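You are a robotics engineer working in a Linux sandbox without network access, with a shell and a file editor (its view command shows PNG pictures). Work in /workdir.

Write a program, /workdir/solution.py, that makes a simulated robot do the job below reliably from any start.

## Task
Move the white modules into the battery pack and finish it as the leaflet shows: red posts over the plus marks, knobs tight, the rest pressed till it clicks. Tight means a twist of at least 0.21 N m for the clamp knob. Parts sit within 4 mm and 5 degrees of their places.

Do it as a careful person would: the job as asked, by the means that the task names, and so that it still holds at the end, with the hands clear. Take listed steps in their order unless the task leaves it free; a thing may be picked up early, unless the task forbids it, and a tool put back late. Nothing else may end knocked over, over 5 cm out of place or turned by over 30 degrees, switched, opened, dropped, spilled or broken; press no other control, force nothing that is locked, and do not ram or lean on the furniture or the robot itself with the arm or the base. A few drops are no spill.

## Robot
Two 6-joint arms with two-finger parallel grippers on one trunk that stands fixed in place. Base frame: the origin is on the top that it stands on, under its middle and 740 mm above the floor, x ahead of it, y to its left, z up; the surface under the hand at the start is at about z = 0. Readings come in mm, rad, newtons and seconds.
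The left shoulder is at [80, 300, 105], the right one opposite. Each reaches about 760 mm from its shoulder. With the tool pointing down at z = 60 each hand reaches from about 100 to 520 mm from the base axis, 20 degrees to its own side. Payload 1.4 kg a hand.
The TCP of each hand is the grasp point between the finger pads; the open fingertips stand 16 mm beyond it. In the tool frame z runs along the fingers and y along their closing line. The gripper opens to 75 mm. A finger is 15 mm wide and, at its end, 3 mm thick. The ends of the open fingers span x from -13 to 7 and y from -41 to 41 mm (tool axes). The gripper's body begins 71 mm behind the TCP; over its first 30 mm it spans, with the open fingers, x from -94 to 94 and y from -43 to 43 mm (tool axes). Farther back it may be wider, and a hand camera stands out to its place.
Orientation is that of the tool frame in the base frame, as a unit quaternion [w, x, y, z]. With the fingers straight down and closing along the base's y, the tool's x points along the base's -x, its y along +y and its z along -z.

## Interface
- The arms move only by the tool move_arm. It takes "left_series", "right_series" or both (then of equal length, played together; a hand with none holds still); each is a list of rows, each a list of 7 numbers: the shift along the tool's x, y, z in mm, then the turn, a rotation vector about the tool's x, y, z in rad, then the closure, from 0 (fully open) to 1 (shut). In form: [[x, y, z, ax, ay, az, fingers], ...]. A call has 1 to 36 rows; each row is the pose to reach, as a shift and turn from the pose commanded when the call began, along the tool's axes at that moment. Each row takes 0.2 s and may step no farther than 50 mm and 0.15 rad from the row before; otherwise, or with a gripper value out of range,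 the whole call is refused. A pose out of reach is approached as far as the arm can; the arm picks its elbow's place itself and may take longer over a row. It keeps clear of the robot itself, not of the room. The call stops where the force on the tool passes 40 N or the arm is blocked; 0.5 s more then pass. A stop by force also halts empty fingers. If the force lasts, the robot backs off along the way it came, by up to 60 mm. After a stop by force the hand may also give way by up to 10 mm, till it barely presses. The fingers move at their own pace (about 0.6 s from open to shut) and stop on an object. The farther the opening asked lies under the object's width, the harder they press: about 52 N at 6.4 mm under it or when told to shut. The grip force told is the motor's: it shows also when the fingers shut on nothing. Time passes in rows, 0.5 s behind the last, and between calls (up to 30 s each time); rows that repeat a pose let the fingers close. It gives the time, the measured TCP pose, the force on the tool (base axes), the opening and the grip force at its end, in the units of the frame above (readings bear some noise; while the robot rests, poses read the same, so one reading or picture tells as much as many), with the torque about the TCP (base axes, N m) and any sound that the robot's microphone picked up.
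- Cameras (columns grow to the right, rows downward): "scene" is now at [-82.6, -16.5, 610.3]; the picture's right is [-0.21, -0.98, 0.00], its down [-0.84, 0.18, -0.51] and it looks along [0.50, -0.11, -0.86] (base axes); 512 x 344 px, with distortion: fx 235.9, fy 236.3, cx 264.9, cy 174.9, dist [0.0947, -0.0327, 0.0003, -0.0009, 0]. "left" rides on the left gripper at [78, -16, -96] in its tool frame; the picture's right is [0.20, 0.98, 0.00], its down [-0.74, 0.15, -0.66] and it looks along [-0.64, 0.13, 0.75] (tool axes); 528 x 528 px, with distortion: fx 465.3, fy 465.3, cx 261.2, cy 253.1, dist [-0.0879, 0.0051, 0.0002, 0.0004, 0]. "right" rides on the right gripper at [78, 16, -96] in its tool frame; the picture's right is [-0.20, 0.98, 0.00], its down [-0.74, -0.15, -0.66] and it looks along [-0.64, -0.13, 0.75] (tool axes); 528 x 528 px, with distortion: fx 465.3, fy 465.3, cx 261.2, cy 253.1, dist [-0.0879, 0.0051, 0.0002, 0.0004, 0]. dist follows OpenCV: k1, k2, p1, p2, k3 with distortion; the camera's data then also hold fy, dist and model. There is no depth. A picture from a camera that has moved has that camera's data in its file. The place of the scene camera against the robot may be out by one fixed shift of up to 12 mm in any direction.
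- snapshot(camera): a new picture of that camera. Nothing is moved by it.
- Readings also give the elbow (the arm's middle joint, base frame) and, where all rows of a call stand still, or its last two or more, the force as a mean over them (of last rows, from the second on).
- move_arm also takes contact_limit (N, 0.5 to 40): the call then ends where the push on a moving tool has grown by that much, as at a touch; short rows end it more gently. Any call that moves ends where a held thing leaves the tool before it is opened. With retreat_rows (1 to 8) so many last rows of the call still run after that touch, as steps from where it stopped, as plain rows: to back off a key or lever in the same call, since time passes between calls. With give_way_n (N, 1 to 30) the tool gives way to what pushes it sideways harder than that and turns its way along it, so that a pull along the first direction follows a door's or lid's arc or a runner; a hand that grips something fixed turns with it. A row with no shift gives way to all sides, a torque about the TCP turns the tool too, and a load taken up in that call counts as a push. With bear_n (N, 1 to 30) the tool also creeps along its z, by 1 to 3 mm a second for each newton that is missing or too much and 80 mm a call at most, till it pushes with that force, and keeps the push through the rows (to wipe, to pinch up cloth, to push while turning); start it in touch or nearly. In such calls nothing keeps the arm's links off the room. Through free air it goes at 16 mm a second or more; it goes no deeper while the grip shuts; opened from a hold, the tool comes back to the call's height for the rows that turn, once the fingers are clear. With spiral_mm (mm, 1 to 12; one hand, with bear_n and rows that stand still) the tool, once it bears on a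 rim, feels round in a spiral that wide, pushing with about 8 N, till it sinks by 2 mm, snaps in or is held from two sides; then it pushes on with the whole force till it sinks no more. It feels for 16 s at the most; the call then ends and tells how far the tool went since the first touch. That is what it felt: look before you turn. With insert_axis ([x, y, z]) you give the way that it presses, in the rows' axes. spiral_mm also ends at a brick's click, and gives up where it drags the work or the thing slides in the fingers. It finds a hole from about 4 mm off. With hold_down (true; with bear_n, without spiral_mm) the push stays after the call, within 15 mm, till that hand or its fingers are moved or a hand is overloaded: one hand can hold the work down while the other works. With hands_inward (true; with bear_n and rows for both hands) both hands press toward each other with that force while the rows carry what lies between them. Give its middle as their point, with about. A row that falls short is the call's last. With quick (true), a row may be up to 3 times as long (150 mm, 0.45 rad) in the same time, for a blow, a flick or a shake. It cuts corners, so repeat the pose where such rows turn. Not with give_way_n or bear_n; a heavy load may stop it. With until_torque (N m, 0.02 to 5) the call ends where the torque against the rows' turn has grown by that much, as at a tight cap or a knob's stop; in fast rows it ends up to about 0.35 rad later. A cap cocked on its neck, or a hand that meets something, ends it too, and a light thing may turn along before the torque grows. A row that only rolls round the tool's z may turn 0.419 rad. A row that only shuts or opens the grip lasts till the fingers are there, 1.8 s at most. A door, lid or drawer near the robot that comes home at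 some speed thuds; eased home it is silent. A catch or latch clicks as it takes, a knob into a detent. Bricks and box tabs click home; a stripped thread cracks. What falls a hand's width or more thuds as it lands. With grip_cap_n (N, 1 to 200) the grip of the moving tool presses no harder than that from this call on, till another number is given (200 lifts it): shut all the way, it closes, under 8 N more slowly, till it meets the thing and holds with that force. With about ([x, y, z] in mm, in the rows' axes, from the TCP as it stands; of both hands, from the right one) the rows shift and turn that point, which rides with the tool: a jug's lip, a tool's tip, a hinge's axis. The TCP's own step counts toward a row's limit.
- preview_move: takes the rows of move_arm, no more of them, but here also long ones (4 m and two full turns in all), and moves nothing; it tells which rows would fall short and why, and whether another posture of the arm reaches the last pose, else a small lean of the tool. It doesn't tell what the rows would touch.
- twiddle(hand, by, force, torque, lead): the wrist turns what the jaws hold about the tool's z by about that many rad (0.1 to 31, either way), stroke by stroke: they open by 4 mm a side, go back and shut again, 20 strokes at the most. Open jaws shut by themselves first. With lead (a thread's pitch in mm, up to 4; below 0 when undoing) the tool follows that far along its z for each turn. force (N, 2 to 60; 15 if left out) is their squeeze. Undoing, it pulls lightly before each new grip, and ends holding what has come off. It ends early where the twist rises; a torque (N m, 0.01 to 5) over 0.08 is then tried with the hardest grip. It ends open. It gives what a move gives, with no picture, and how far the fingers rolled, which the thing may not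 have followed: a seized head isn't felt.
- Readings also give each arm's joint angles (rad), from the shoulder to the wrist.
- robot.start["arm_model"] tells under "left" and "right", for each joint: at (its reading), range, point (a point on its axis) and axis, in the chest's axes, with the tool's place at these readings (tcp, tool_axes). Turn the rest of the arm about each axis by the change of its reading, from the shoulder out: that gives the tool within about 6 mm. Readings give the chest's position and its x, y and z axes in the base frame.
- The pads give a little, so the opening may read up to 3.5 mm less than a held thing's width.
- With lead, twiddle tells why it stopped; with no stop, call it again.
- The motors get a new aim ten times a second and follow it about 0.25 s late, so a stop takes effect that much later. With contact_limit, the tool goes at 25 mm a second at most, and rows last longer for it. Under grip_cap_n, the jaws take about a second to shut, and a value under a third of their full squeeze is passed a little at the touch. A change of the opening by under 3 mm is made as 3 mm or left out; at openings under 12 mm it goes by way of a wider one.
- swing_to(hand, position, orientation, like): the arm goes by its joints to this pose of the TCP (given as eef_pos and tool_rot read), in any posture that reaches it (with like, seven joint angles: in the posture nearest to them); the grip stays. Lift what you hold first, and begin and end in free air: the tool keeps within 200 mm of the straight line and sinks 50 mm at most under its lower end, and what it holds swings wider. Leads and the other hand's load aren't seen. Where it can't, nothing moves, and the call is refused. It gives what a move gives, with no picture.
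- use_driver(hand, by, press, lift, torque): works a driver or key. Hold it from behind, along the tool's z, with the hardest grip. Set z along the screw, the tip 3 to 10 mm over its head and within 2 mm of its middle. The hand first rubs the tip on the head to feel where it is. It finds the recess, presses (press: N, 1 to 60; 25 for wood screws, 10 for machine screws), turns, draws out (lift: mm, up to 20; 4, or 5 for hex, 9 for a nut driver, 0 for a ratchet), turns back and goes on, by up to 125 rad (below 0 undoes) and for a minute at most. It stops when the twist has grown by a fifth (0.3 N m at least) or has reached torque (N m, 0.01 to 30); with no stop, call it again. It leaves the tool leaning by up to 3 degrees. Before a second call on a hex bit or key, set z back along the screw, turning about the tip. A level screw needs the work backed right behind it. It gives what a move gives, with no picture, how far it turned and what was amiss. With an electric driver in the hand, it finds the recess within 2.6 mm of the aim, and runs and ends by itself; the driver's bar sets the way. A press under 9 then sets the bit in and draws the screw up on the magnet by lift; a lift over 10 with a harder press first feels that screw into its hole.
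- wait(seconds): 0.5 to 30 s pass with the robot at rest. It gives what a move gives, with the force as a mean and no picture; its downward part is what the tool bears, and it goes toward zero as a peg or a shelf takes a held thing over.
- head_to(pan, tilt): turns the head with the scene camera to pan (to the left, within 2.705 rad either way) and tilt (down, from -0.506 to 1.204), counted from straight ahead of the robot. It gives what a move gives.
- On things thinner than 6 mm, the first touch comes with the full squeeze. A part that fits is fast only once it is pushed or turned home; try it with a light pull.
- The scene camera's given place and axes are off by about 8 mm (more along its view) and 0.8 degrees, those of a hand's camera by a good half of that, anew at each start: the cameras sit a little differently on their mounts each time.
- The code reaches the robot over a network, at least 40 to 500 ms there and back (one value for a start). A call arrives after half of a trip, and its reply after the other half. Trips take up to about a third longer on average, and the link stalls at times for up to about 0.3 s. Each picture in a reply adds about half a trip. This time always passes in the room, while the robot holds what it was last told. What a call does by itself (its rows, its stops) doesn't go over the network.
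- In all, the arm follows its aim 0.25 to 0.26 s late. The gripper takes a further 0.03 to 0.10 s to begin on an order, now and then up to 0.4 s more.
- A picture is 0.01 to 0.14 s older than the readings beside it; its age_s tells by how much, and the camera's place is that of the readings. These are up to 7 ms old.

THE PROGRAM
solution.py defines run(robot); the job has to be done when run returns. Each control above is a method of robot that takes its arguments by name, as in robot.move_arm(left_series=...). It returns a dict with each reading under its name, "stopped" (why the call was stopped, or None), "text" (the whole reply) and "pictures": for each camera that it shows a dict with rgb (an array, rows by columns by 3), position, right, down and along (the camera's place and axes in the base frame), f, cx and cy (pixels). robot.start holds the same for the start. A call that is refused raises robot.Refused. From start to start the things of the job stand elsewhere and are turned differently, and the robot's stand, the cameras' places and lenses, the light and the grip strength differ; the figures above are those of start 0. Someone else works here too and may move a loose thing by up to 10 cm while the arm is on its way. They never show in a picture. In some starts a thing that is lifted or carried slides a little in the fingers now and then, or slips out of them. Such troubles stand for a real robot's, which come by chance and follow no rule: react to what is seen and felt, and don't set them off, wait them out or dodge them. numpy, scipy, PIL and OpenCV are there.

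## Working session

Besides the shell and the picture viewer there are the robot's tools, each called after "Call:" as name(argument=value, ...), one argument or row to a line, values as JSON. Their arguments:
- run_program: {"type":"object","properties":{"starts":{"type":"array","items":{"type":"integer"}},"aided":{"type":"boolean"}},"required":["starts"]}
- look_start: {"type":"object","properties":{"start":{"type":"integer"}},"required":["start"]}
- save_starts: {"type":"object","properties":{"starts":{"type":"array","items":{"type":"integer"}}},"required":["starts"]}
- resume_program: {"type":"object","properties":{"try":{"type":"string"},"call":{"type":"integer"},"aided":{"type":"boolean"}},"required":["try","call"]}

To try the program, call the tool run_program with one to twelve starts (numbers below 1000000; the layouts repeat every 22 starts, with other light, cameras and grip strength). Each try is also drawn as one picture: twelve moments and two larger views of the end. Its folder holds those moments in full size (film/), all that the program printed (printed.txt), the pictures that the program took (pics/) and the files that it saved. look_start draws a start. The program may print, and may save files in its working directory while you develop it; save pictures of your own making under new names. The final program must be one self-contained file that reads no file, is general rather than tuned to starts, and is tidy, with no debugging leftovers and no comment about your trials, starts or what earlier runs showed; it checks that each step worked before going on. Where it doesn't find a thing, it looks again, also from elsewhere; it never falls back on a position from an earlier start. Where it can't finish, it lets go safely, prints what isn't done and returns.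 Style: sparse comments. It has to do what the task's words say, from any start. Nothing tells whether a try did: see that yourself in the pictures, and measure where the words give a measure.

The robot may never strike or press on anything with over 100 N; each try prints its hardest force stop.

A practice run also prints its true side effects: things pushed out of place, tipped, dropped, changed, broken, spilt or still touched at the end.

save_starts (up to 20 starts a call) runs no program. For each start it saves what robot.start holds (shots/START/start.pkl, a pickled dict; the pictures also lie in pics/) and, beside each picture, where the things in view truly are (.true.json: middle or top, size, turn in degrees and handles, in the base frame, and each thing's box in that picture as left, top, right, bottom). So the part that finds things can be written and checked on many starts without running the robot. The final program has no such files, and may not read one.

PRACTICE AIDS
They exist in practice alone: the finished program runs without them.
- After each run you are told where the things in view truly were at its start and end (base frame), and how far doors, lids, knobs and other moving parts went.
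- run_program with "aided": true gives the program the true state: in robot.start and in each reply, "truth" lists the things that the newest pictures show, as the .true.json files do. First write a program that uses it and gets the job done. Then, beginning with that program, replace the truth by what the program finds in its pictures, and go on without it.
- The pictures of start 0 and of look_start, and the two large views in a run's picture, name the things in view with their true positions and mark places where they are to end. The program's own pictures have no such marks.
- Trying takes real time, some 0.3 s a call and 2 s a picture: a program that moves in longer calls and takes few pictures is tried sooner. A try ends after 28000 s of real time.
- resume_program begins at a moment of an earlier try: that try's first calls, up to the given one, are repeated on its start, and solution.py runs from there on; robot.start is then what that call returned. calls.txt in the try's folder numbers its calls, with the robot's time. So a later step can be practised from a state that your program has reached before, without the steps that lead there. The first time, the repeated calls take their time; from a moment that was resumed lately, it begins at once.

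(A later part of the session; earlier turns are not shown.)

```bash
cd /workdir && cat src/h_plan.py src/i_cell.py
```

```text
# Planning: room for the arm, paths, and the grasps and stopovers that bring a part to its place.

ROOMY = 15.0
READY = np.array([0.0, -0.35, 1.55, 1.25, 0.0, 0.0])


class Stop:
    """A place for a part; mouth is the height over it at which the part meets the rim of what takes it."""

    def __init__(self, where, turn=0.0, mouth=0.0, base=None, seat=None):
        self.where, self.turn, self.mouth, self.base, self.seat = where, turn, mouth, base, seat

    def pose(self, rise=0.0):
        return shifted(self.where() @ flat(0, 0, self.turn), (0, 0, rise))


def turns_of(kind):
    return np.arange(0, 2 * math.pi - 0.01, kind.period if kind.period > 1 else math.pi / 6)


class Planner:
    def __init__(self, world, ground):
        self.world, self.ground = world, ground
        self.headroom = 100.0

    def offset(self, hand):
        return self.world.x[self.world.at[hand]][OFFSET]

    def margin(self, hand, T):
        return ik(hand, T, self.offset(hand))[1]

    def obstacles(self, hand=None, without=None):
        found = [(t.shape, t.T) for t in self.world.things if not t.hand and t is not without] + [(TRUNK_BERTH, np.eye(4))]
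        for other in HANDS if hand else ():
            if other != hand:
                arm = self.world.arms[other]
                frames = chain(other, arm.q + self.offset(other))
                found += [(LINKS[0], frames[0])] + list(zip(BERTHS, frames))[1:]
                found += [(arm.held.shape, self.world.where(arm.held))] if arm.held else []
        return found

    @staticmethod
    def room_for(shape, T, obstacles, most=ROOMY):
        return min([most] + [gap_between(shape, T, other, at, most) for other, at in obstacles])

    def room(self, hand, T, gap, obstacles, held=None, most=ROOMY, floor=0.0):
        """The least distance of arm, hand and load from the table and the obstacles; the bulkier parts need more."""
        frames = chain(hand, ik(hand, T)[0])
        parts = [(fingers_shape(round(gap)), T, 0), (CASING, T, 2)] + ([(held.shape, T @ held.T, 0)] if held else [])
        least = most
        for shape, at, extra in parts:
            least = min(least, apply(at, shape.hull)[:, 2].min() - extra - floor,
                        self.room_for(shape, at, obstacles + [(LINKS[1], frames[1])], least + extra) - extra)
        for shape, at in list(zip(LINKS, frames))[2:]:
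            least = min(least, apply(at, shape.hull)[:, 2].min() - 8, self.room_for(shape, at, obstacles, least + 8) - 8)
        return least

    def opening(self, hand, T, width, obstacles):
        """The gap to open to at a grasp, and the room that is then left on the fingers' tighter side."""
        best = (-np.inf, FULL_GAP)
        for gap in np.minimum(width + np.array([20, 14, 10, 7]), FULL_GAP):
            if (gap - width) / 2 > best[0]:
                best = max(best, (min(self.room(hand, T, gap, obstacles, most=8), (gap - width) / 2), float(gap)))
        return best[::-1]

    def clear_rise(self, thing, T):
        obstacles = self.obstacles(without=thing)
        rises = (h for h in range(20, 120, 8) if self.room_for(thing.shape, shifted(T, (0, 0, h)), obstacles) > 7)
        return next(rises, 120)

    def raised(self, hand, q, height):
        """A posture with the tool at that height: straight up as far as that goes, then by the shoulder."""
        T = fk(hand, q)
        for z in np.arange(T[2, 3] + 10, height + 5, 10):
            higher, margin = ik(hand, shifted(T, (0, 0, z - T[2, 3])))
            if margin < 0.08:
                break
            q = higher
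        while fk(hand, q)[2, 3] < height - 6 and q[1] > -1.2:
            q = q - (0, 0.02, 0, 0, 0, 0)
        return q

    def path(self, hand, goal):
        """Rows of joint readings from where the arm is to the readings goal, as low as there is room for."""
        arm, obstacles = self.world.arms[hand], self.obstacles(hand)

        def room_at(q):
            T = self.world.arm_pose(hand, q, arm.way)
            return self.room(hand, T, arm.gap, obstacles, arm.held, floor=self.headroom), T[:3, 3]

        ends = [room_at(q) for q in (arm.q, goal)]
        low = max(fk(hand, q)[2, 3] for q in (arm.q, goal))
        options = [[]] + [[self.raised(hand, q, low + h) for q in (arm.q, goal)] for h in (0, 25, 55, 90, 140, 200)]
        tucked = [np.concatenate([q[:1], READY[1:5], q[5:]]) for q in (arm.q, goal)]
        options += [[up[0], *tucked, up[1]] for up in options[3:6:2]] + [tucked]
        best = (-np.inf, None)
        for between in options:
            rows, least = rows_through(hand, [arm.q, *between, goal]), np.inf
            for q in rows[:-1]:
                room, at = room_at(q)
                least = min(least, room - min([ROOMY - 1] + [r - 2 + 0.2 * np.linalg.norm(at - p) for r, p in ends]))
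                if least < min(best[0], 0):
                    break
            if least >= 0:
                return rows
            best = max(best, (least, rows), key=lambda option: option[0])
        if best[0] < -8:
            raise NoWay(f"no free way for the {hand} arm")
        return best[1]

    def spots(self, thing, most=22):
        """Free places on the table, the roomiest first."""
        size = np.sort(thing.shape.high - thing.shape.low)[1] / 2
        room = self.ground.room(self.obstacles(without=thing))
        cells = self.ground.points
        usable = (room > size + 14) & (cells[..., 0] > 70) & (cells[..., 0] < 540) & (np.abs(cells[..., 1]) < 560)
        merit = np.where(usable, np.minimum(room - size, 70) - 0.12 * np.abs(cells[..., 1]), -np.inf)
        found = []
        while len(found) < most and np.isfinite(merit.max()):
            found.append(cells[np.unravel_index(merit.argmax(), merit.shape)])
            merit[np.linalg.norm(cells - found[-1], axis=-1) < 55] = -np.inf
        return found

    def table_stops(self, thing):
        return [Stop(lambda T=flat(*spot[:2], yaw) @ rest: T) for spot in self.spots(thing) for rest in thing.kind.rests[:1]
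                for yaw in np.arange(12) * math.pi / 6]

    def costs(self, grasps, poses, rises, margins):
        """For each pose of a part, hand and grasp: how awkward it is, by the arm's limits and the tool's lean."""
        tools = np.array(poses)[:, None] @ np.array([g.T for g in grasps])
        lean = np.arccos(np.clip(-tools[..., 2, 2], -1, 1))
        lowest = np.minimum((tools[..., 2, :3] @ CASING.hull.T).min(-1) - 3, (tools[..., 2, :3] @ fingers_shape(40).hull.T).min(-1))
        base = np.where((lean < 1.12) & (lowest + tools[..., 2, 3] > 0.5), 1.5 * lean ** 2 + [g.cost for g in grasps], np.inf)
        above = tools.copy()
        above[..., 2, 3] += np.array(rises)[:, None]
        costs = []
        for hand in HANDS:
            margin = np.minimum(self.margin(hand, tools), self.margin(hand, above) + 0.02)
            costs.append(np.where(margin > margins, base + 30 * np.maximum(0.3 - margin, 0) ** 2, np.inf))
        return np.stack(costs, 1)

    def route(self, thing, goals, stopovers=(), shunned=()):
        """The cheapest way to one of the goals: its cost, and hand, grasp and stop of its first leg; None if there is none."""
        best = self.search(thing, goals, [], shunned)
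        if best is None or best[0] > 4:
            best = self.search(thing, goals, list(stopovers) + self.table_stops(thing), shunned)
        return best

    def search(self, thing, goals, stopovers, shunned):
        grasps, margins = list(thing.kind.grasps), np.full(len(thing.kind.grasps), 0.085)
        if thing.hand:
            grasps, margins = grasps + [Grasp(inv(thing.T), thing.width)], np.append(margins, 0.035)
        stops = [None] + goals + stopovers
        poses = [self.world.where(thing)] + [stop.pose() for stop in stops[1:]]
        rises = [20] + [self.clear_rise(thing, goals[0].pose())] * len(goals) + [25 + stop.mouth for stop in stopovers]
        cost = self.costs(grasps, poses, rises, margins)
        if thing.kind is KNOB:
            tools = np.array(poses[1:1 + len(goals)])[:, None] @ np.array([g.T for g in grasps])
            for k, hand in enumerate(HANDS):
                cost[1:1 + len(goals), k] += 25 * (1 + tools[..., 2, 2]).clip(0) ** 0.5 + (ik(hand, tools)[0][..., 5] + 1.6).clip(0)
        for hand, grasp in shunned if not thing.hand else ():
            cost[0, HANDS.index(hand)] += [2.5 * math.exp(-angle_between(grasp.T, g.T) / 0.3) for g in grasps]
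        if thing.hand:
            cost[1:1 + len(goals), :, -1] += 5 * thing.setbacks ** 2
        puts, picks = cost.reshape(len(stops), -1), cost.reshape(len(stops), -1).copy()
        if thing.hand:
            picks[:, len(grasps) - 1::len(grasps)] = picks[0] = np.inf
            picks[0, (HANDS.index(thing.hand) + 1) * len(grasps) - 1] = 0
        obstacles, checked = self.obstacles(without=thing), {(0, picks[0].argmin(), True)} if thing.hand else set()
        for _ in range(400):
            total, legs = cheapest(picks, puts, len(goals))
            if not np.isfinite(total):
                return None
            ends = [end for start, label, stop in legs for end in ((start, label, True), (stop, label, False))]
            if checked.issuperset(ends):
                break
            for node, label, picking in set(ends) - checked:
                checked.add((node, label, picking))
                hand, grasp = HANDS[label // len(grasps)], grasps[label % len(grasps)]
                room = self.opening(hand, poses[node] @ grasp.T, grasp.width, obstacles)[1]
                least = 0.8 if grasp in thing.kind.grasps else -0.5
                (picks if picking else puts)[node, label] += 0.15 * max(6 - room, 0) if room > least else np.inf
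                if node > len(goals) and not stops[node].base and self.room_for(thing.shape, poses[node], obstacles) < 12:
                    puts[node] = np.inf
                elif node > len(goals) and not stops[node].base and room < 3:
                    (picks if picking else puts)[node, label] += 2
        else:
            return None
        _, label, stop = legs[0]
        return total, HANDS[label // len(grasps)], grasps[label % len(grasps)], stops[stop]

    def view_pose(self, hand, target, distance, aside=0.0):
        """A free pose of the tool from which its camera sees a point, from about that far and that far round."""
        other = next(name for name in HANDS if name != hand)
        screens = [(CASING, self.world.tool(other))] + list(zip(LINKS, chain(other, self.world.arms[other].q)))
        arm, mount, obstacles = self.world.arms[hand], self.world.mount(hand), self.obstacles(hand)
        bearing = math.atan2(*(target - arm_foot(hand))[1::-1])
        eye, sight = mount[:3, 3], mount[:3, :3] @ unit((0, -0.2, 1))
        options = []
        for turn in np.arange(-1.8, 1.81, 0.3):
            for lean in np.arange(-0.6, 0.7, 0.15):
                for farther in (1, 1.2, 1.5, 0.85):
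                    R = down(bearing + turn, lean)
                    options.append((abs(turn - aside) + 1.5 * abs(lean + 0.3) + 3 * abs(farther - 1),
                                    pose(target - R @ (eye + sight * distance * farther), R)))
        margins = self.margin(hand, np.array([T for _, T in options]))
        for _, T in sorted((o for o, m in zip(options, margins) if m > 0.1), key=lambda o: o[0])[:120]:
            line = np.linspace(apply(T, eye), target, 20)
            if all(shape.distance(apply(inv(at), line), 15) > 12 for shape, at in screens) and \
                    self.room(hand, T, arm.gap, obstacles, arm.held, 30, self.headroom) > 25:
                return T
        return None


def cheapest(picks, puts, goals, stopover=3.0):
    """The cheapest chain of at most four legs from node 0 to one of the next nodes: its cost and (start, label, stop) of each."""
    labels = np.arange(picks.shape[1])
    to = puts[1:1 + goals].argmin(0) + 1
    values, steps = [puts[to, labels]], [(to, None)]
    for _ in range(3 * (len(picks) > 1 + goals)):
        onward = picks + values[-1]
        onward[:1 + goals] = np.inf
        through = puts + onward.min(1)[:, None] + stopover
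        to = through.argmin(0)
        values.append(through[to, labels])
        steps.append((to, onward.argmin(1)))
    totals = picks[0] + np.array(values)
    depth, label = np.unravel_index(totals.argmin(), totals.shape)
    legs, start = [], 0
    for to, following in steps[depth::-1]:
        legs.append((start, label, to[label]))
        start, label = to[label], None if following is None else following[to[label]]
    return float(totals.min()), legs


def rows_through(hand, postures):
    """Joint readings, row by row, along straight lines between postures, slowing down at each."""
    rows = []
    for a, b in zip(postures, postures[1:]):
        poses = [fk(hand, a + s * (b - a)) for s in np.linspace(0, 1, 6)]
        length = sum(max(np.linalg.norm(B[:3, 3] - A[:3, 3]) / 36, angle_between(A, B) / 0.11) for A, B in zip(poses, poses[1:]))
        count = math.ceil(length) + 3
        speed = np.minimum(np.minimum(np.arange(count) + 1, count - np.arange(count) - 0.5), 3)
        rows += [a + s * (b - a) for s in np.cumsum(speed) / speed.sum()] if length > 0.01 else []
    return rows or [postures[-1]]


# Both arms and the cameras together: getting about, and finding what is on the table.

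PARKED = np.array([1.35, -0.05, 1.0, 1.3, 0.0, 0.0])


class Cell:
    def __init__(self, robot):
        self.robot, self.world = robot, World()
        self.arms = {hand: Arm(robot, self.world, hand) for hand in HANDS}
        self.arms["left"].other, self.arms["right"].other = self.arms["right"], self.arms["left"]
        self.eyes = Eyes(robot, self.world)
        self.planner = Planner(self.world, self.eyes.ground)
        self.parked = set()

    @property
    def chassis(self):
        return self.world.all(CHASSIS)[0]

    def go(self, hand, q):
        self.planner.headroom = 90.0 if self.eyes.missing() else 25.0
        self.arms[hand].follow(self.planner.path(hand, q))
        if self.arms[hand].adrift:
            self.arms[hand].anchor()

    def park(self, hand):
        if hand not in self.parked:
            self.go(hand, PARKED * (SIDE[hand], 1, 1, 1, 1, 1))
            self.parked.add(hand)

    def take_up(self, hand):
        """Makes a hand the working one, with the other out of its way."""
        self.park(self.arms[hand].other.hand)
        self.parked.discard(hand)
        return self.arms[hand]

    def travel(self, hand, T):
        self.go(hand, self.take_up(hand).joints_for(T))

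    def nearer_hand(self, point):
        return "left" if point[1] > 0 else "right"

    def look_at(self, point, distance=330.0, aside=0.0, hand=None):
        """Looks at a point with a hand's camera; gives the things that fit, or None where there is no such view."""
        point = np.asarray(point, float)
        hand = hand or self.nearer_hand(point)
        self.take_up(hand)
        T = self.planner.view_pose(hand, point, distance, aside)
        if T is None:
            return None
        try:
            self.travel(hand, T)
        except NoWay:
            return None
        return self.eyes.look(hand)

    def scan(self, pans=(0.0, 0.6, -0.6), tilt=1.0):
        for hand in HANDS:
            self.park(hand)
        for pan in pans:
            self.robot.head_to(pan=pan, tilt=tilt)
            self.eyes.look("scene")

    def lift_clear(self):
        """Raises both hands from where they start, straight up."""
        for hand, arm in self.arms.items():
            arm.follow(rows_through(hand, [arm.posture.q, self.planner.raised(hand, arm.posture.q, 240)]))

    def calibrate(self, hand):
        middle = apply(self.chassis.T, (0, -24, 10))
        toward = unit((arm_foot(hand) - middle) * (1, 1, 0)) * max(np.linalg.norm(arm_foot(hand) - middle) - 520, 0)
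        for distance, aside in ((400, 0), (300, 0.9), (300, -0.9)):
            self.look_at(middle + toward, distance, aside, hand)

    def search(self, kinds, patient=True, looks=30):
        """Follows up leads and looks over the table that nothing accounts for, till none of these kinds is missing."""
        eyes, ground = self.eyes, self.eyes.ground
        fresh = np.min([np.linalg.norm(ground.points - arm_foot(hand), axis=-1) for hand in HANDS], axis=0) < 760
        lost = [eyes.last_seen.pop(kind) for kind in kinds if kind in eyes.last_seen]
        for count in range(looks if patient else 6 * len(lost)):
            wanted = set(kinds) & set(eyes.missing())
            if not wanted:
                break
            if count == 12:
                self.scan()
            eyes.leads = [(kind, T, score) for kind, T, score in eyes.leads if eyes.lacks(kind) and eyes.is_vacant(kind, T)]
            leads = [3 * score * ground.near(apply(T, kind.shape.middle), 25) for kind, T, score in eyes.leads if kind in wanted]
            worth = np.max([0.6 * ground.unexplained(self.planner.obstacles()) + 0.01 * ground.outline] + leads, axis=0)
            worth = worth + sum(1.5 * ground.near(point, 130) * ground.outline for point in lost)
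            place = ground.points[np.unravel_index((worth * fresh).argmax(), worth.shape)]
            fresh = fresh * (1 - 0.75 * ground.near(place, 80))
            self.look_at(place, 330, (0, 0.8, -0.8)[count % 3])
            dbg('search', [k.name for k in wanted], place) #dbg

    def survey(self):
        for hand in HANDS:
            self.world.fit(hand, self.eyes.view_of(hand, self.robot.start["pictures"][hand]), None)
        self.lift_clear()
        self.scan()
        if not self.world.all(CHASSIS):
            self.scan((0.3, -0.3), 0.85)
            self.search([CHASSIS])
        if not self.world.all(CHASSIS):
            raise Trouble("the chassis was not found")
        for hand in HANDS:
            self.calibrate(hand)
        self.search(KINDS, looks=12)
```

```bash
cd /workdir && cat src/j_job.py; cat src/x_log.py src/x_run.py
```

```text
# Picking a part up and setting it down.

SLIDES = ((spread((0.3, 0.1, 0.3), (0.2, 0.6, 0.2)), 14), (spread((4, 0.5, 4), (1, 8, 1)), 30), (spread((8, 1, 8), (2, 20, 2)), 30))
SEATED = spread((0.4, 0.4, 0.3), (0.3, 0.3, 0.3))
TRIES = ((0, 0), (0, 0), (0, 0), (2, 0), (-2, 0), (0, 0), (0, 2), (0, -2), (4, 0), (-4, 0))
FINGERTIPS = np.array([(0, -20, 10), (0, 20, 10)])


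def key_points(kind):
    """Points on a part's foot that have to meet their places."""
    reach = {FRAME: (STUD, 0), LINK: (BAY / 2, 0), MODULE: (25, 58), SPACER: (0, 47), MONITOR: (20, 0), PLUG: (15, 0)}.get(kind, (0, 0))
    return np.array([(s * reach[0], s * reach[1], 0) for s in BOTH])


def heading(T):
    return yaw_of(T @ pose(R=ry(math.pi)))


def top_of(thing):
    return apply(thing.T, thing.shape.hull)[:, 2].max()


class Handler(Cell):
    def __init__(self, robot):
        super().__init__(robot)
        self.shunned = []

    @property
    def held(self):
        return next((thing for thing in self.world.things if thing.hand), None)

    def backed_off(self, hand, T, rise):
        """A pose that much higher, backed along the tool as far as the arm's reach allows."""
        back = -T[:3, 2] / max(-T[2, 2], 0.7)
        options = [shifted(T, rise * (s * back + (1 - s) * Z)) for s in (1, 0.5, 0, 1.5)]
        return max(options, key=lambda option: min(self.planner.margin(hand, option), 0.12))

    def see_target(self, hand, thing, sd):
        self.world.loosen(thing.at, sd)
        if thing not in self.eyes.look(hand):
            if thing in self.world.things:
                self.eyes.lose(thing)
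            raise Trouble(f"the {thing} is not where it was")

    def see_load(self, thing, others=()):
        """Fits the held thing, which may have slid, and the things that it is to meet."""
        hand, world = thing.hand, self.world
        if not self.arms[hand].holds(thing.width):
            raise Trouble(f"the {thing} has slipped")
        view, before = self.eyes.take(hand), world.P.copy()
        for doubt, gate in SLIDES:
            world.loosen(thing.at, doubt, thing.T[:3, 3])
            was = thing.T #dbg
            if (world.fit(hand, view, thing, least=FITS, gate=gate) or 0) >= FITS:
                if gate > 14 or world.last_fit['share'] < 0.5: dbg('load', doubt[0], '%.2f %.1f' % (world.last_fit['share'], world.last_fit['surprise']), mmdeg(difference(thing.T, was))) #dbg
                break
        else:
            dbg('LOAD NOT SEEN') #dbg
            world.P = before
            world.loosen(thing.at, 3 * SLIDES[0][0], thing.T[:3, 3])
        self.eyes.track(hand, view, others)
        helper = self.arms[hand].other.hand
        if helper not in self.parked:
            was = inv(self.chassis.T) @ world.where(thing) #dbg
            world.loosen(thing.at, spread((1, 0, 1), (0, 0.5, 0)), thing.T[:3, 3])
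            self.eyes.track(helper, self.eyes.take(helper), [*others, thing])
            dbg('helper', mmdeg(difference(inv(self.chassis.T) @ world.where(thing), was))) #dbg

    def bring_helper(self, thing):
        """Sets the other hand's camera where it sees the held thing from another side."""
        helper = self.arms[thing.hand].other.hand
        points = apply(self.world.where(thing), key_points(thing.kind))
        target = min(points, key=lambda point: np.linalg.norm(point - arm_foot(helper)))
        across = math.atan2(*self.world.tool(thing.hand)[1::-1, 1]) - math.atan2(*(target - arm_foot(helper))[1::-1])
        T = self.planner.view_pose(helper, target, 230, wrap(across, math.pi))
        if T is not None:
            self.parked.discard(helper)
            with contextlib.suppress(NoWay):
                self.go(helper, self.arms[helper].joints_for(T))

    def pick(self, thing, hand, grasp):
        arm, world = self.take_up(hand), self.world
        self.shunned.append((thing, hand, grasp))
        gap = self.planner.opening(hand, thing.T @ grasp.T, grasp.width, self.planner.obstacles(without=thing))[0]
        dbg('pick', thing, hand, 'lean %.0f gap %.0f' % (math.acos(-(thing.T @ grasp.T)[2, 2]) / DEG, gap), thing.T[:3, 3]) #dbg
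        depth = top_of(thing) - apply(thing.T @ grasp.T, (0, 0, 16))[2]
        arm.closure = 1 - gap / FULL_GAP
        self.travel(hand, self.backed_off(hand, thing.T @ grasp.T, depth + 35))
        self.see_target(hand, thing, spread((2, 2, 0), (0, 0, 2)))
        arm.move(self.backed_off(hand, thing.T @ grasp.T, depth + 6))
        self.see_target(hand, thing, spread((0.5, 0.5, 0), (0, 0, 0.5)))
        arm.settle(self.backed_off(hand, thing.T @ grasp.T, depth + 6), FINGERTIPS, 0.3 * (gap - grasp.width), 3)
        arm.move(thing.T @ grasp.T, 10)
        self.eyes.track(hand, self.eyes.take(hand), [thing])
        if arm.miss(thing.T @ grasp.T, FINGERTIPS) > 7 or not arm.settle(thing.T @ grasp.T, FINGERTIPS, 1.3, 3) < 4:
            raise Trouble(f"the fingers do not get round the {thing}")
        off = mmdeg(difference(inv(thing.T @ grasp.T) @ arm.tool, np.eye(4))) #dbg
        rise = self.planner.clear_rise(thing, thing.T)
        arm.grip(0)
        dbg('at grasp', off, 'gap', arm.posture.gap, grasp.width) #dbg
        if not arm.holds(grasp.width):
            world.loosen(thing.at, spread((4, 4, 0), (0, 0, 6)))
            raise Trouble(f"the {thing} was missed")
        world.attach(thing, hand, grasp)
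        arm.move(shifted(arm.tool, (0, 0, rise)), 10, touching=True)
        self.see_load(thing)
        self.shunned.pop()

    def height_over(self, thing, stop):
        return apply(inv(stop.pose()) @ self.world.where(thing), key_points(thing.kind))[:, 2].max()

    def enter(self, thing, stop, has_entered):
        """Lowers the held thing onto a stop, looking and aiming anew till it has gone in."""
        hand, world = thing.hand, self.world
        arm = self.take_up(hand)
        beside = [t for t in world.things if t is stop.base or stop.seat and t.kind.mass and not t.loose]

        def tool_at(rise):
            return stop.pose(rise) @ inv(thing.T)

        def off(): #dbg
            return mmdeg(difference(inv(stop.pose()) @ world.where(thing), np.eye(4))) #dbg
        dbg('put', thing, stop.seat and stop.seat.local[:3, 3], 'lean %.0f' % (math.acos(-tool_at(0)[2, 2]) / DEG), stop.pose()[:3, 3]) #dbg
        self.travel(hand, tool_at(self.planner.clear_rise(thing, stop.pose()) + 8))
        self.see_load(thing, beside)
        arm.push_at = apply(thing.T, thing.shape.middle)
        for attempt, (ahead, aside) in enumerate(TRIES):
            if self.planner.margin(hand, tool_at(0)) < 0.01 or self.planner.opening(hand, tool_at(0), thing.width, self.planner.obstacles())[1] < -2:
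                raise Trouble(f"the {thing} has shifted in the fingers")
            aim = rz(heading(arm.tool)) @ (ahead, aside, 0)
            arm.move(shifted(tool_at(stop.mouth + 5), aim), 10)
            if attempt == (thing.kind is not FRAME) and stop.base:
                self.bring_helper(thing)
            self.see_load(thing, beside)
            if stop.base:
                arm.settle(shifted(tool_at(stop.mouth + 3), aim), apply(thing.T, key_points(thing.kind)), 0.8)
            over = off() #dbg
            arm.sounds.clear()
            arm.move(shifted(tool_at(-1), aim), 6, push=3)
            dbg('over', over, 'down', off(), arm.sounds) #dbg
            if has_entered():
                return
        raise Trouble(f"the {thing} does not go in")

    def put(self, thing, stop):
        self.enter(thing, stop, lambda: not stop.base or self.height_over(thing, stop) < min(stop.mouth - 3, 8))
        self.let_go(thing, stop)

    def let_go(self, thing, stop):
        hand, world = thing.hand, self.world
        arm = self.take_up(hand)
        gap = self.planner.opening(hand, arm.tool, thing.width, self.planner.obstacles())[0]
        if stop.seat:
            world.detach(thing, stop.pose(), SEATED, world.place(stop.base))
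            thing.loose = False
        elif stop.base:
            world.detach(thing, stop.pose(), 2 * SEATED, world.place(stop.base))
        else:
            off = difference(world.where(thing), stop.pose()) * (1, 1, 0, 0, 0, 1)
            world.detach(thing, nudged(stop.pose(), off), spread((2, 2, 0.3), (0.5, 0.5, 2)), world.place(thing))
        arm.relax()
        arm.grip(gap)
        arm.move(self.backed_off(hand, arm.tool, top_of(thing) - apply(arm.tool, (0, 0, 16))[2] + 25), 10)

    def recover(self):
        """After a mishap: finds out what the hands still hold, and lifts them clear."""
        for hand, arm in self.arms.items():
            thing = arm.posture.held
            if hand in self.parked:
                continue
            if thing and not arm.holds(thing.width):
                self.world.detach(thing, self.world.where(thing), SEATED, None)
                self.eyes.lose(thing)
            with contextlib.suppress(Trouble):
                if arm.push:
                    arm.relax()
                if arm.closure == 1 and not arm.posture.held:
                    arm.grip(arm.posture.gap + 12)
                load = arm.posture.held
                lowest = apply(self.world.where(load), load.shape.hull)[:, 2].min() if load else arm.tool[2, 3] - 16
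                if lowest < 115:
                    arm.follow(rows_through(hand, [arm.posture.q, self.planner.raised(hand, arm.posture.q, arm.reading[2, 3] + 125 - lowest)]),
                               touching=True)
import os, sys, time, pickle, traceback, json
np.set_printoptions(precision=1,suppress=True,linewidth=170)
CFG=json.load(open('/workdir/cfg.json')) if os.path.exists('/workdir/cfg.json') else {}
class Log:
    def __init__(s,robot):
        s.robot=robot; s.calls=[]; s.start=robot.start; s.Refused=robot.Refused; s.base=0
    def __getattr__(s,name):
        if name.startswith('__'): raise AttributeError(name)
        def f(**kw):
            t0=time.time()
            r=getattr(s.robot,name)(**kw)
            SPENT[name]=SPENT.get(name,0)+time.time()-t0
            s.calls.append((name,kw,{k:v for k,v in r.items() if k!='pictures'},None))
            if r.get('stopped'): dbg('STOPPED',r['stopped'].split(';')[0])
            odd=[k for k in r if k not in KNOWN and 'stopped in' not in k and 'stops so' not in k and 'joints allow' not in k and 'mean force' not in k]
            if odd: dbg('KEYS',{k:r[k] for k in odd})
            return r
        return f
    def save(s): pickle.dump(({},s.calls),open('log.pkl','wb'));pickle.dump(LAGS,open('lags.pkl','wb'))
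    @property
    def n(s): return s.base+len(s.calls)
KNOWN=['taken','stopped','text','t','chest position','chest axes','head pan, tilt','pictures']+[h+'_'+k for h in HANDS for k in ('eef_pos','tool_rot','contact_force','torque','finger_gap','grasp_force','joint angles','elbow')]
LOG=[None];SPENT={};LAGS=[]
def mmdeg(d): return '[%.1f %.1f %.1f | %.1f %.1f %.1f]'%(*d[:3],*(d[3:]/DEG))
def dbg(*a):
    if LOG[0] is None: return print(*a)
    with open('dbg.txt','a') as f: print(LOG[0].n,*a,file=f)
def shared():
    d={}
    for k in KINDS:
        d['k'+k.name]=k;d['s'+k.name]=k.shape
        for i,g in enumerate(k.grasps): d['g%d%s'%(i,k.name)]=g
    for n in ('Job','World','Arm','Eyes','Planner','Ground','Thing','Posture','Lag','Seat','Grasp','Edges'): d['c'+n]=globals()[n]
    return d
def dump(job,path):
    ids={id(v):k for k,v in shared().items()};ids[id(job.robot)]='robot'
    class P(pickle.Pickler):
        def persistent_id(s,o): return ids.get(id(o))
    P(open(path,'wb')).dump(job)
def load(path,robot):
    d=shared();d['robot']=robot
    class U(pickle.Unpickler):
        def persistent_load(s,k): return d.get(k)
    return U(open(path,'rb')).load()
class Enough(BaseException): pass
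def checkpoint(job):
    if LOG[0] is None: return
    dump(job,'ck_%d.pkl'%LOG[0].n); dbg('---')
    if sum(s.thing is not None for st in job.steps for s in st)>=CFG.get('parts',99): raise Enough()
def run(robot):
    robot=LOG[0]=Log(robot);t0=time.time()
    try:
        if robot.start['t']>0:
            job=load('/workdir/runs/%s/ck_%d.pkl'%tuple(CFG['from']),robot);robot.base=CFG['from'][1]
            fresh=Job(robot)
            for k,v in vars(fresh).items(): job.__dict__.setdefault(k,v)
            for h in HANDS:
                for k,v in vars(fresh.arms[h]).items(): job.arms[h].__dict__.setdefault(k,v)
            for a,b in zip(sum(job.steps,[]),sum(fresh.steps,[])): a.__dict__.update({k:v for k,v in vars(b).items() if k not in ('thing','fast','turns')});a.__dict__.setdefault('turns',0);a.__dict__.setdefault('fast',a.thing is not None)
            job.eyes.__dict__.setdefault('last_seen',{})
            for t in job.world.things: t.__dict__.setdefault('setbacks',0)
        else: job=Job(robot)
        if CFG.get('exp'): exec(open('/workdir/'+CFG['exp']).read(),dict(globals(),job=job,robot=robot))
        else: job.work();job.finish()
    except Enough: pass
    except Exception: dbg(''.join(l for l in traceback.format_exc().splitlines(True) if l.startswith('  File') or not l.startswith(' '))); print(traceback.format_exc().splitlines()[-1])
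    print(robot.n,'calls %.0fs'%(time.time()-t0),{k:int(v) for k,v in SPENT.items()})
    dump(job,'ck_end.pkl')
    robot.save()
```

```bash
cd /workdir && cat src/k_work.py; cat show.py dev.py devw.py t29.py
```

```text
# The job: the leaflet's steps, in their order.

NOTCH, KNOB_GAP, KNOB_TOOL = 7.2 * DEG, 48.0, 112.0
THREAD_TOP, PITCH, TIGHT = 82.3, 1.0, 0.4
CLICKING = (LINK, RED_CAP, BLACK_CAP, MONITOR, PLUG)


class Seat:
    """A part's place in the chassis; mouth is the height over it at which the part meets the rim of what takes it."""

    def __init__(self, kind, x, y, z, mouth, yaw=0.0):
        self.kind, self.local, self.mouth = kind, flat(x, y, yaw, z), mouth
        self.thing, self.fast, self.turns = None, False, 0.0


def leaflet_steps():
    return [[Seat(MODULE, (k - 1.5) * BAY, 0, FLOOR, 18, k * math.pi) for k in range(4)],
            [Seat(SPACER, k * BAY, 0, FLOOR, 57) for k in range(-2, 3)],
            [Seat(FRAME, 0, 0, 68, 16)],
            [Seat(KNOB, s * STUD, 0, THREAD_TOP, 2) for s in BOTH],
            [Seat(LINK, k * BAY, POST if k else -POST, 70.5, 11.5) for k in range(-1, 2)],
            [Seat(RED_CAP, 1.5 * BAY, -POST, 70.3, 11.7)],
            [Seat(BLACK_CAP, -1.5 * BAY, -POST, 70.3, 11.7)],
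            [Seat(MONITOR, -75, -94, 12, 9.2)],
            [Seat(PLUG, 75, -94, 12, 9.2)]]


class Job(Handler):
    def __init__(self, robot):
        super().__init__(robot)
        self.steps = leaflet_steps()

    def seat_pose(self, seat):
        T = self.chassis.T @ seat.local
        if seat.kind in (LINK, RED_CAP, BLACK_CAP):
            posts = np.array([apply(inv(T) @ module.T, (0, s * POST, 59.5)) for module in self.world.all(MODULE) for s in BOTH])
            posts = posts[np.linalg.norm(posts, axis=1) < 45]
            slope = (posts[-1, 1] - posts[0, 1]) / (posts[-1, 0] - posts[0, 0]) if len(posts) > 1 else 0.0
            T = T @ flat(*posts.mean(0)[:2], slope)
        return T

    def route(self, thing, seats):
        kind = thing.kind
        goals = [Stop(functools.partial(self.seat_pose, seat), turn, seat.mouth, self.chassis, seat)
                 for seat in seats for turn in turns_of(kind)]
        sockets = [Stop(lambda s=stand: s.T @ pose((44 if kind is PLUG else -44, 0, 6.7)), turn, 9.3, stand)
                   for stand in self.world.all(STAND) for turn in (0, math.pi) if kind in (MONITOR, PLUG)]
        return self.planner.route(thing, goals, sockets, [(hand, grasp) for who, hand, grasp in self.shunned if who is thing])

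    def clicked(self, arm, most):
        """Presses harder step by step; gives whether a click was heard."""
        for force in range(8, most + 1, 4):
            if arm.heard("snap", "click"):
                break
            arm.follow([arm.joints_for(shifted(arm.tool, (0, 0, -2)))], push=force)
            dbg('press', force, arm.tool[:3, 3], arm.sounds) #dbg
        return arm.heard("snap", "click")

    def fit_in(self, thing, stop):
        seat, arm = stop.seat, self.arms[thing.hand]
        if seat.kind is KNOB:
            self.enter(thing, stop, lambda: self.start_thread(thing, stop))
        else:
            self.enter(thing, stop, lambda: self.height_over(thing, stop) < min(stop.mouth - 3, 8))
            self.take_up(arm.hand)
            seat.fast = self.clicked(arm, 28 if seat.kind in CLICKING else 8) or seat.kind not in CLICKING
        seat.thing = thing
        self.let_go(thing, stop)
        self.check(seat, arm.hand)

    def check(self, seat, hand):
        """Makes sure by sight that a part sits in its place; if not, it counts as loose again."""
        thing, world = seat.thing, self.world
        meant = inv(self.chassis.T) @ thing.T
        if thing in self.eyes.look(hand):
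            return
        dbg('NOT SEEN SEATED') #dbg
        for aside in (0.6, -0.6):
            world.loosen(thing.at, spread(2, 2))
            if thing in (self.look_at(thing.T[:3, 3], 240, aside) or ()):
                off = difference(inv(self.chassis.T) @ thing.T, meant)
                dbg('seen', mmdeg(off)) #dbg
                if np.linalg.norm(off[:3]) < 3.5 and np.linalg.norm(off[3:5]) < 4 * DEG:
                    return
                break
        else:
            self.eyes.lose(thing)
        seat.thing, seat.fast, seat.turns, thing.loose = None, False, 0.0, True
        raise Trouble(f"the {thing} does not sit in its place")

    def press_home(self, seat):
        """Presses a part from above with the shut fingers till it clicks."""
        thing = seat.thing
        obstacles = self.planner.obstacles(without=thing)
        for x in (0, -22, 22) if seat.kind is LINK else (0,):
            point = apply(thing.T, (x, 0, thing.shape.high[2]))
            tools = [pose(point, down(yaw, lean)) @ pose((0, 0, -16)) for lean in (0, 0.2, -0.2) for yaw in np.arange(12) * math.pi / 6]
            options = [(min(self.planner.margin(hand, shifted(T, (0, 0, 20))), 0.3) + T[2, 2] ** 2 - 0.1 * (hand in self.parked), hand, T)
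                       for hand in HANDS for T in tools if self.planner.margin(hand, T) > 0.08 and self.planner.room(hand, T, 0, obstacles) > 3]
            if not options:
                continue
            _, hand, T = max(options, key=lambda option: option[0])
            arm = self.take_up(hand)
            arm.closure, arm.push_at = 1.0, np.array([0, 0, 16])
            self.travel(hand, shifted(T, (0, 0, 25)))
            local = inv(thing.T) @ T
            self.eyes.look(hand)
            arm.settle(shifted(thing.T @ local, (0, 0, 6)), np.array([(0, 0, 16)]), 1.2)
            arm.sounds.clear()
            arm.move(thing.T @ local, 6, push=3)
            heard = self.clicked(arm, 32)
            arm.relax()
            arm.move(shifted(arm.tool, (0, 0, 25)), 10, touching=True)
            if heard:
                break
        seat.fast = True
        self.check(seat, next(hand for hand in HANDS if hand not in self.parked))

    def orbit(self, hand, T, axis, way):
        """Poses of the tool round a knob, as far as the arm's limits and the room allow."""
        obstacles = [(shape, at) for shape, at in self.planner.obstacles(hand) if shape in (LEAFLET.shape, TRUNK_BERTH, *BERTHS)]
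        poses = [T]
        while len(poses) < 40:
            T = pose(axis) @ flat(0, 0, way * NOTCH) @ pose(-axis) @ T
            if self.planner.margin(hand, T) < 0.06 or self.planner.room(hand, T, KNOB_GAP, obstacles) < 8:
                break
            poses.append(T)
        return poses

    def start_thread(self, thing, stop):
        """Turns a knob onto its stud and tries it with a light pull."""
        arm, T = self.take_up(thing.hand), stop.pose() @ inv(thing.T)
        arm.follow([arm.joints_for(P) for P in self.orbit(arm.hand, T, stop.pose()[:3, 3], -1)], push=3, until_torque=0.35)
        turn, low = wrap(heading(arm.tool) - heading(T) + 2.5) - 2.5, arm.tool
        arm.follow([arm.joints_for(shifted(low, (0, 0, 5)))], push=-3)
        caught = arm.tool[2, 3] - low[2, 3] < 3.5 and arm.holds(thing.width)
        dbg('thread', turn / DEG, 'rise', arm.tool[2, 3] - low[2, 3]) #dbg
        if caught:
            stop.turn, stop.seat.turns = stop.turn + turn, -turn / (2 * math.pi)
        else:
            arm.follow([arm.joints_for(shifted(low, (0, 0, 12)))], touching=True)
        return caught

    def wind(self, seat, until=99.0):
        """Screws a knob down, stroke by stroke, till it is tight or has made that many turns."""
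        knob, world, width = seat.thing, self.world, KNOB.grasps[0].width

        def hold(yaw, rise=0.0):
            return pose(apply(self.chassis.T, (*seat.local[:2, 3], KNOB_TOOL + rise)), down(yaw))

        def rows(turns):
            return [arm.joints_for(hold(start - turn)) for turn in turns]

        def turned():
            return wrap(start - heading(arm.tool) - 2.5) + 2.5

        circle = np.array([hold(yaw) for yaw in np.arange(50) * NOTCH])
        hand = max(HANDS, key=lambda h: np.clip(self.planner.margin(h, circle), 0, 0.25).sum() + 0.3 * (h not in self.parked))
        arm, T = self.take_up(hand), hold(math.atan2(*(knob.T[:3, 3] - arm_foot(hand))[1::-1]))
        back, on = (self.orbit(hand, T, T[:3, 3], way) for way in (1, -1))
        start, stroke = heading(back[-1]), NOTCH * (len(back) + len(on) - 2)
        arm.closure = 1 - KNOB_GAP / FULL_GAP
        self.travel(hand, hold(start - NOTCH, 25))
        self.eyes.look(hand)
        arm.move(hold(start), 10)
        for _ in range(40):
            arm.settle(hold(start), FINGERTIPS, 1.8, 3)
            arm.grip(0)
            if not arm.holds(width):
                raise Trouble("the knob was missed")
            end, twist = min(stroke, 2 * math.pi * (until - seat.turns)), 0.0
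            if arm.follow(rows(np.arange(NOTCH, end + NOTCH / 2, NOTCH)), touching=True, until_torque=TIGHT - 0.02):
                for q in rows(np.arange(turned() + 0.06, stroke, 0.06)[:8]):
                    if twist < TIGHT and arm.holds(width):
                        arm.follow([q], touching=True)
                        twist = (STIFFNESS[5] * (q - arm.posture.q)[5] + arm.torque[2]) / 2
                        dbg('twist %.2f %.2f' % (twist, arm.torque[2])) #dbg
            seat.turns += turned() / (2 * math.pi)
            seat.fast = twist >= TIGHT and arm.holds(width)
            dbg('stroke %.0f turns %.2f' % (turned() / DEG, seat.turns), mmdeg(difference(arm.tool, hold(start - turned()))), '%.2f' % arm.torque[2], arm.posture.gap) #dbg
            arm.grip(KNOB_GAP)
            if seat.fast or seat.turns > until - 0.05:
                break
            arm.follow(rows(np.append(np.arange(turned() - NOTCH, 0, -NOTCH), 0)))
        else:
            raise Trouble("the knob does not get tight")
        T = self.chassis.T @ flat(*seat.local[:2, 3], 0, max(THREAD_TOP - PITCH * seat.turns, 75.5))
        world.define(knob, pose(T[:3, 3], rz(heading(arm.tool) + math.pi / 2 - 18 * DEG)), spread((0.4, 0.4, 1), (0.3, 0.3, 10)), world.place(self.chassis))
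        world.loosen(world.all(FRAME)[0].at, spread((0.5, 0.5, 0.5), (0.3, 0.3, 0)))
        arm.move(shifted(arm.tool, (0, 0, 30)), 10)
        fitted = self.eyes.look(hand)
        dbg('wound', knob in fitted, mmdeg(difference(inv(self.chassis.T) @ knob.T, np.eye(4)))) #dbg

    def clamp(self, seats):
        """Runs one knob down close to the frame before the other is tightened, so that the frame stays level."""
        near = THREAD_TOP - 76.8
        seats = sorted((seat for seat in seats if not seat.fast), key=lambda seat: self.nearer_hand(seat.thing.T[:3, 3]) in self.parked)
        if len(seats) == 2 and max(seat.turns for seat in seats) * PITCH < near - 0.1:
            self.wind(seats[0], near / PITCH)
        else:
            self.wind(min(seats, key=lambda seat: seat.turns))

    def advance(self, seats):
        """Does the next thing that a step needs."""
        free, thing = [seat for seat in seats if not seat.thing], self.held
        unfinished = [seat for seat in seats if seat.thing and not seat.fast]
        if thing:
            route = self.route(thing, free)
            if route is None:
                self.set_down(thing)
                raise Trouble(f"no way was found for the {thing}")
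            (self.fit_in if route[3].seat else self.put)(thing, route[3])
        elif unfinished and seats[0].kind is not KNOB:
            self.press_home(unfinished[0])
        elif not free:
            self.clamp(seats)
        else:
            self.fetch(free)

    def fetch(self, seats):
        kind = seats[0].kind
        self.search([kind] + [FULL_RACK] * (kind is SPACER), patient=not any(thing.loose for thing in self.world.all(kind)))
        routes = [(self.route(thing, seats), thing) for thing in self.world.all(kind) if thing.loose]
        routes = [(route, thing) for route, thing in routes if route]
        if not routes:
            raise Trouble(f"no {kind.name} was found within reach")
        (_, hand, grasp, _), thing = min(routes, key=lambda option: option[0][0])
        dbg('costs', [round(r[0], 1) for r, t in routes]) #dbg
        self.pick(thing, hand, grasp)

    def set_down(self, thing):
        route = self.planner.search(thing, self.planner.table_stops(thing), [], ())
        if route:
            self.put(thing, route[3])

    def work(self):
        if not self.world.things:
            self.survey()
        for seats in self.steps:
            mishaps = 0
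            for _ in range(30 * len(seats)):
                if all(seat.fast for seat in seats):
                    break
                checkpoint(self) #dbg
                try:
                    self.advance(seats)
                except (Trouble, self.robot.Refused) as trouble:
                    print("Trying again:", trouble)
                    dbg('TROUBLE', trouble) #dbg
                    if CFG.get('halt'): raise #dbg
                    mishaps += 1
                    if self.held:
                        self.held.setbacks += 1
                    self.recover()
                    if mishaps > 6 + 2 * len(seats):
                        break
            if not all(seat.fast for seat in seats):
                return

    def finish(self):
        for action in (self.recover, lambda: self.held and self.set_down(self.held), *(functools.partial(self.park, hand) for hand in HANDS)):
            with contextlib.suppress(Trouble, self.robot.Refused):
                action()
        left = [seat.kind.name for seats in self.steps for seat in seats if not seat.fast]
        print("Not done: " + ", ".join(left) if left else "The pack is finished.")
exec(open('devw.py').read())
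class Dummy: pass
def run_dir(n): return glob.glob('runs/%03d_*'%int(n))[0]
def pics_of(d): return sorted(glob.glob(d+'/pics/*.png'),key=lambda p:int(os.path.basename(p).split('_')[0]))
if __name__=='__main__' and len(sys.argv)>1 and sys.argv[0]=='show.py':
    d=run_dir(sys.argv[1]);job=load(d+'/ck_%s.pkl'%(sys.argv[2] if len(sys.argv)>2 else 'end'),Dummy())
    P=pics_of(d);ims=[]
    for k in sys.argv[3:] or [-1]:
        p=P[int(k)];eye=p[:-4].split('_')[-1];print(p)
        v=job.eyes.view_of(eye,loadpic(p))
        raw=np.clip(v.rgb,0,255).astype(np.uint8)[:,:,::-1]
        raw=cv2.resize((255*(raw/255)**0.7).astype(np.uint8),None,fx=1.5,fy=1.5)
        ims+=[raw[::-1,::-1] if eye in HANDS else raw,overlay(job.world,eye,v,1.5)]
    tile(ims,2)
import json,glob,pickle,os,sys,time
for f in sorted(glob.glob('/workdir/src/[a-w]_*.py')):
    exec(compile(open(f).read(),f,'exec'))
exec(open("/workdir/src/x_log.py").read());np.set_printoptions(precision=2,suppress=True,linewidth=170)
def loadpic(path):
    p=json.load(open(path[:-4]+'.json'))
    p['rgb']=cv2.imread(path)[:,:,::-1].copy()
    for k in ('position','right','down','along','dist'): p[k]=np.array(p[k],float)
    return p
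exec(open('fitgeo.py').read())
def world_from(r):
    W=World()
    for h in HANDS: W.arms[h].q=ik(h,reading(r,h))[0];W.arms[h].gap=r[h+'_finger_gap']
    return W
def overlay(W,eye,view,scale=2,extra=()):
    im=cv2.resize(np.clip(view.rgb,0,255).astype(np.uint8)[:,:,::-1].copy(),None,fx=scale,fy=scale,interpolation=cv2.INTER_CUBIC)
    C=W.camera(eye)[0];sc=W.scene(eye)
    for k,t in enumerate(W.things):
        E=Edges(view,C,sc,k,step=2.5 if eye=='scene' else 4,most=600)
        for p in E.uv: cv2.circle(im,(int((p[0]+0.5)*scale*16-8),int((p[1]+0.5)*scale*16-8)),10,(0,255,255),-1,cv2.LINE_AA,4)
    if eye in HANDS: im=im[::-1,::-1].copy()
    for t,txt in extra:
        p=view.project(apply(inv(C)@W.where(t),t.shape.middle))
        if eye in HANDS: p=np.array([view.w,view.h])-p
        cv2.putText(im,txt,(int(p[0]*scale)+8,int(p[1]*scale)-8),0,0.4,(0,255,0),1)
    return im
def tile(ims,cols,out='v/m.png'):
    ims=list(ims);H=max(i.shape[0] for i in ims);Wd=max(i.shape[1] for i in ims)
    ims=[cv2.copyMakeBorder(i,0,H-i.shape[0],0,Wd-i.shape[1],cv2.BORDER_CONSTANT) for i in ims]
    while len(ims)%cols: ims.append(np.zeros_like(ims[0]))
    cv2.imwrite(out,np.vstack([np.hstack(ims[i:i+cols]) for i in range(0,len(ims),cols)]))
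KN={'pack chassis':CHASSIS,'pack module':MODULE,'cooling spacer':SPACER,'clamp frame':FRAME,'clamp knob':KNOB,'busbar link':LINK}
def truth_pose(t):
    T=flat(*t['centre'][:2],t['yaw']*DEG,t['foot_top_z'][0])
    return T@pose((0,24,0)) if t['name']=='pack chassis' else T
def load_truth(s):
    out={}
    for c in ('scene','left','right'):
        d=json.load(open(f'shots/{s}/pics/000_{c}.true.json'))
        for t in d if isinstance(d,list) else d.get('things',d): out[tuple(t['centre'])]=t
    return list(out.values())
def add_truth(W,truth,sd=spread((0.4,0.4,0.1),(0.1,0.1,0.4))):
    for t in truth:
        if t['name'] in KN: W.add(KN[t['name']],truth_pose(t),sd)
exec(open('dev.py').read())
exec(open('devw.py').read())
seen={}
for s in range(20):
    tr=load_truth(s)
    ch=[t for t in tr if t['name']=='pack chassis'][0]
    out=[]
    for t in tr:
        p=np.array(t['centre']);r=min(np.linalg.norm((p-arm_foot(h))[:2]) for h in HANDS)
        if r>500 or r<190: out.append('%s(%d,%d,%d;r%d)'%(t['name'].split()[-1],*p[:2],t['yaw'],r))
    print(s,len(tr),ch['centre'][:2],ch['yaw'],' '.join(out))
```

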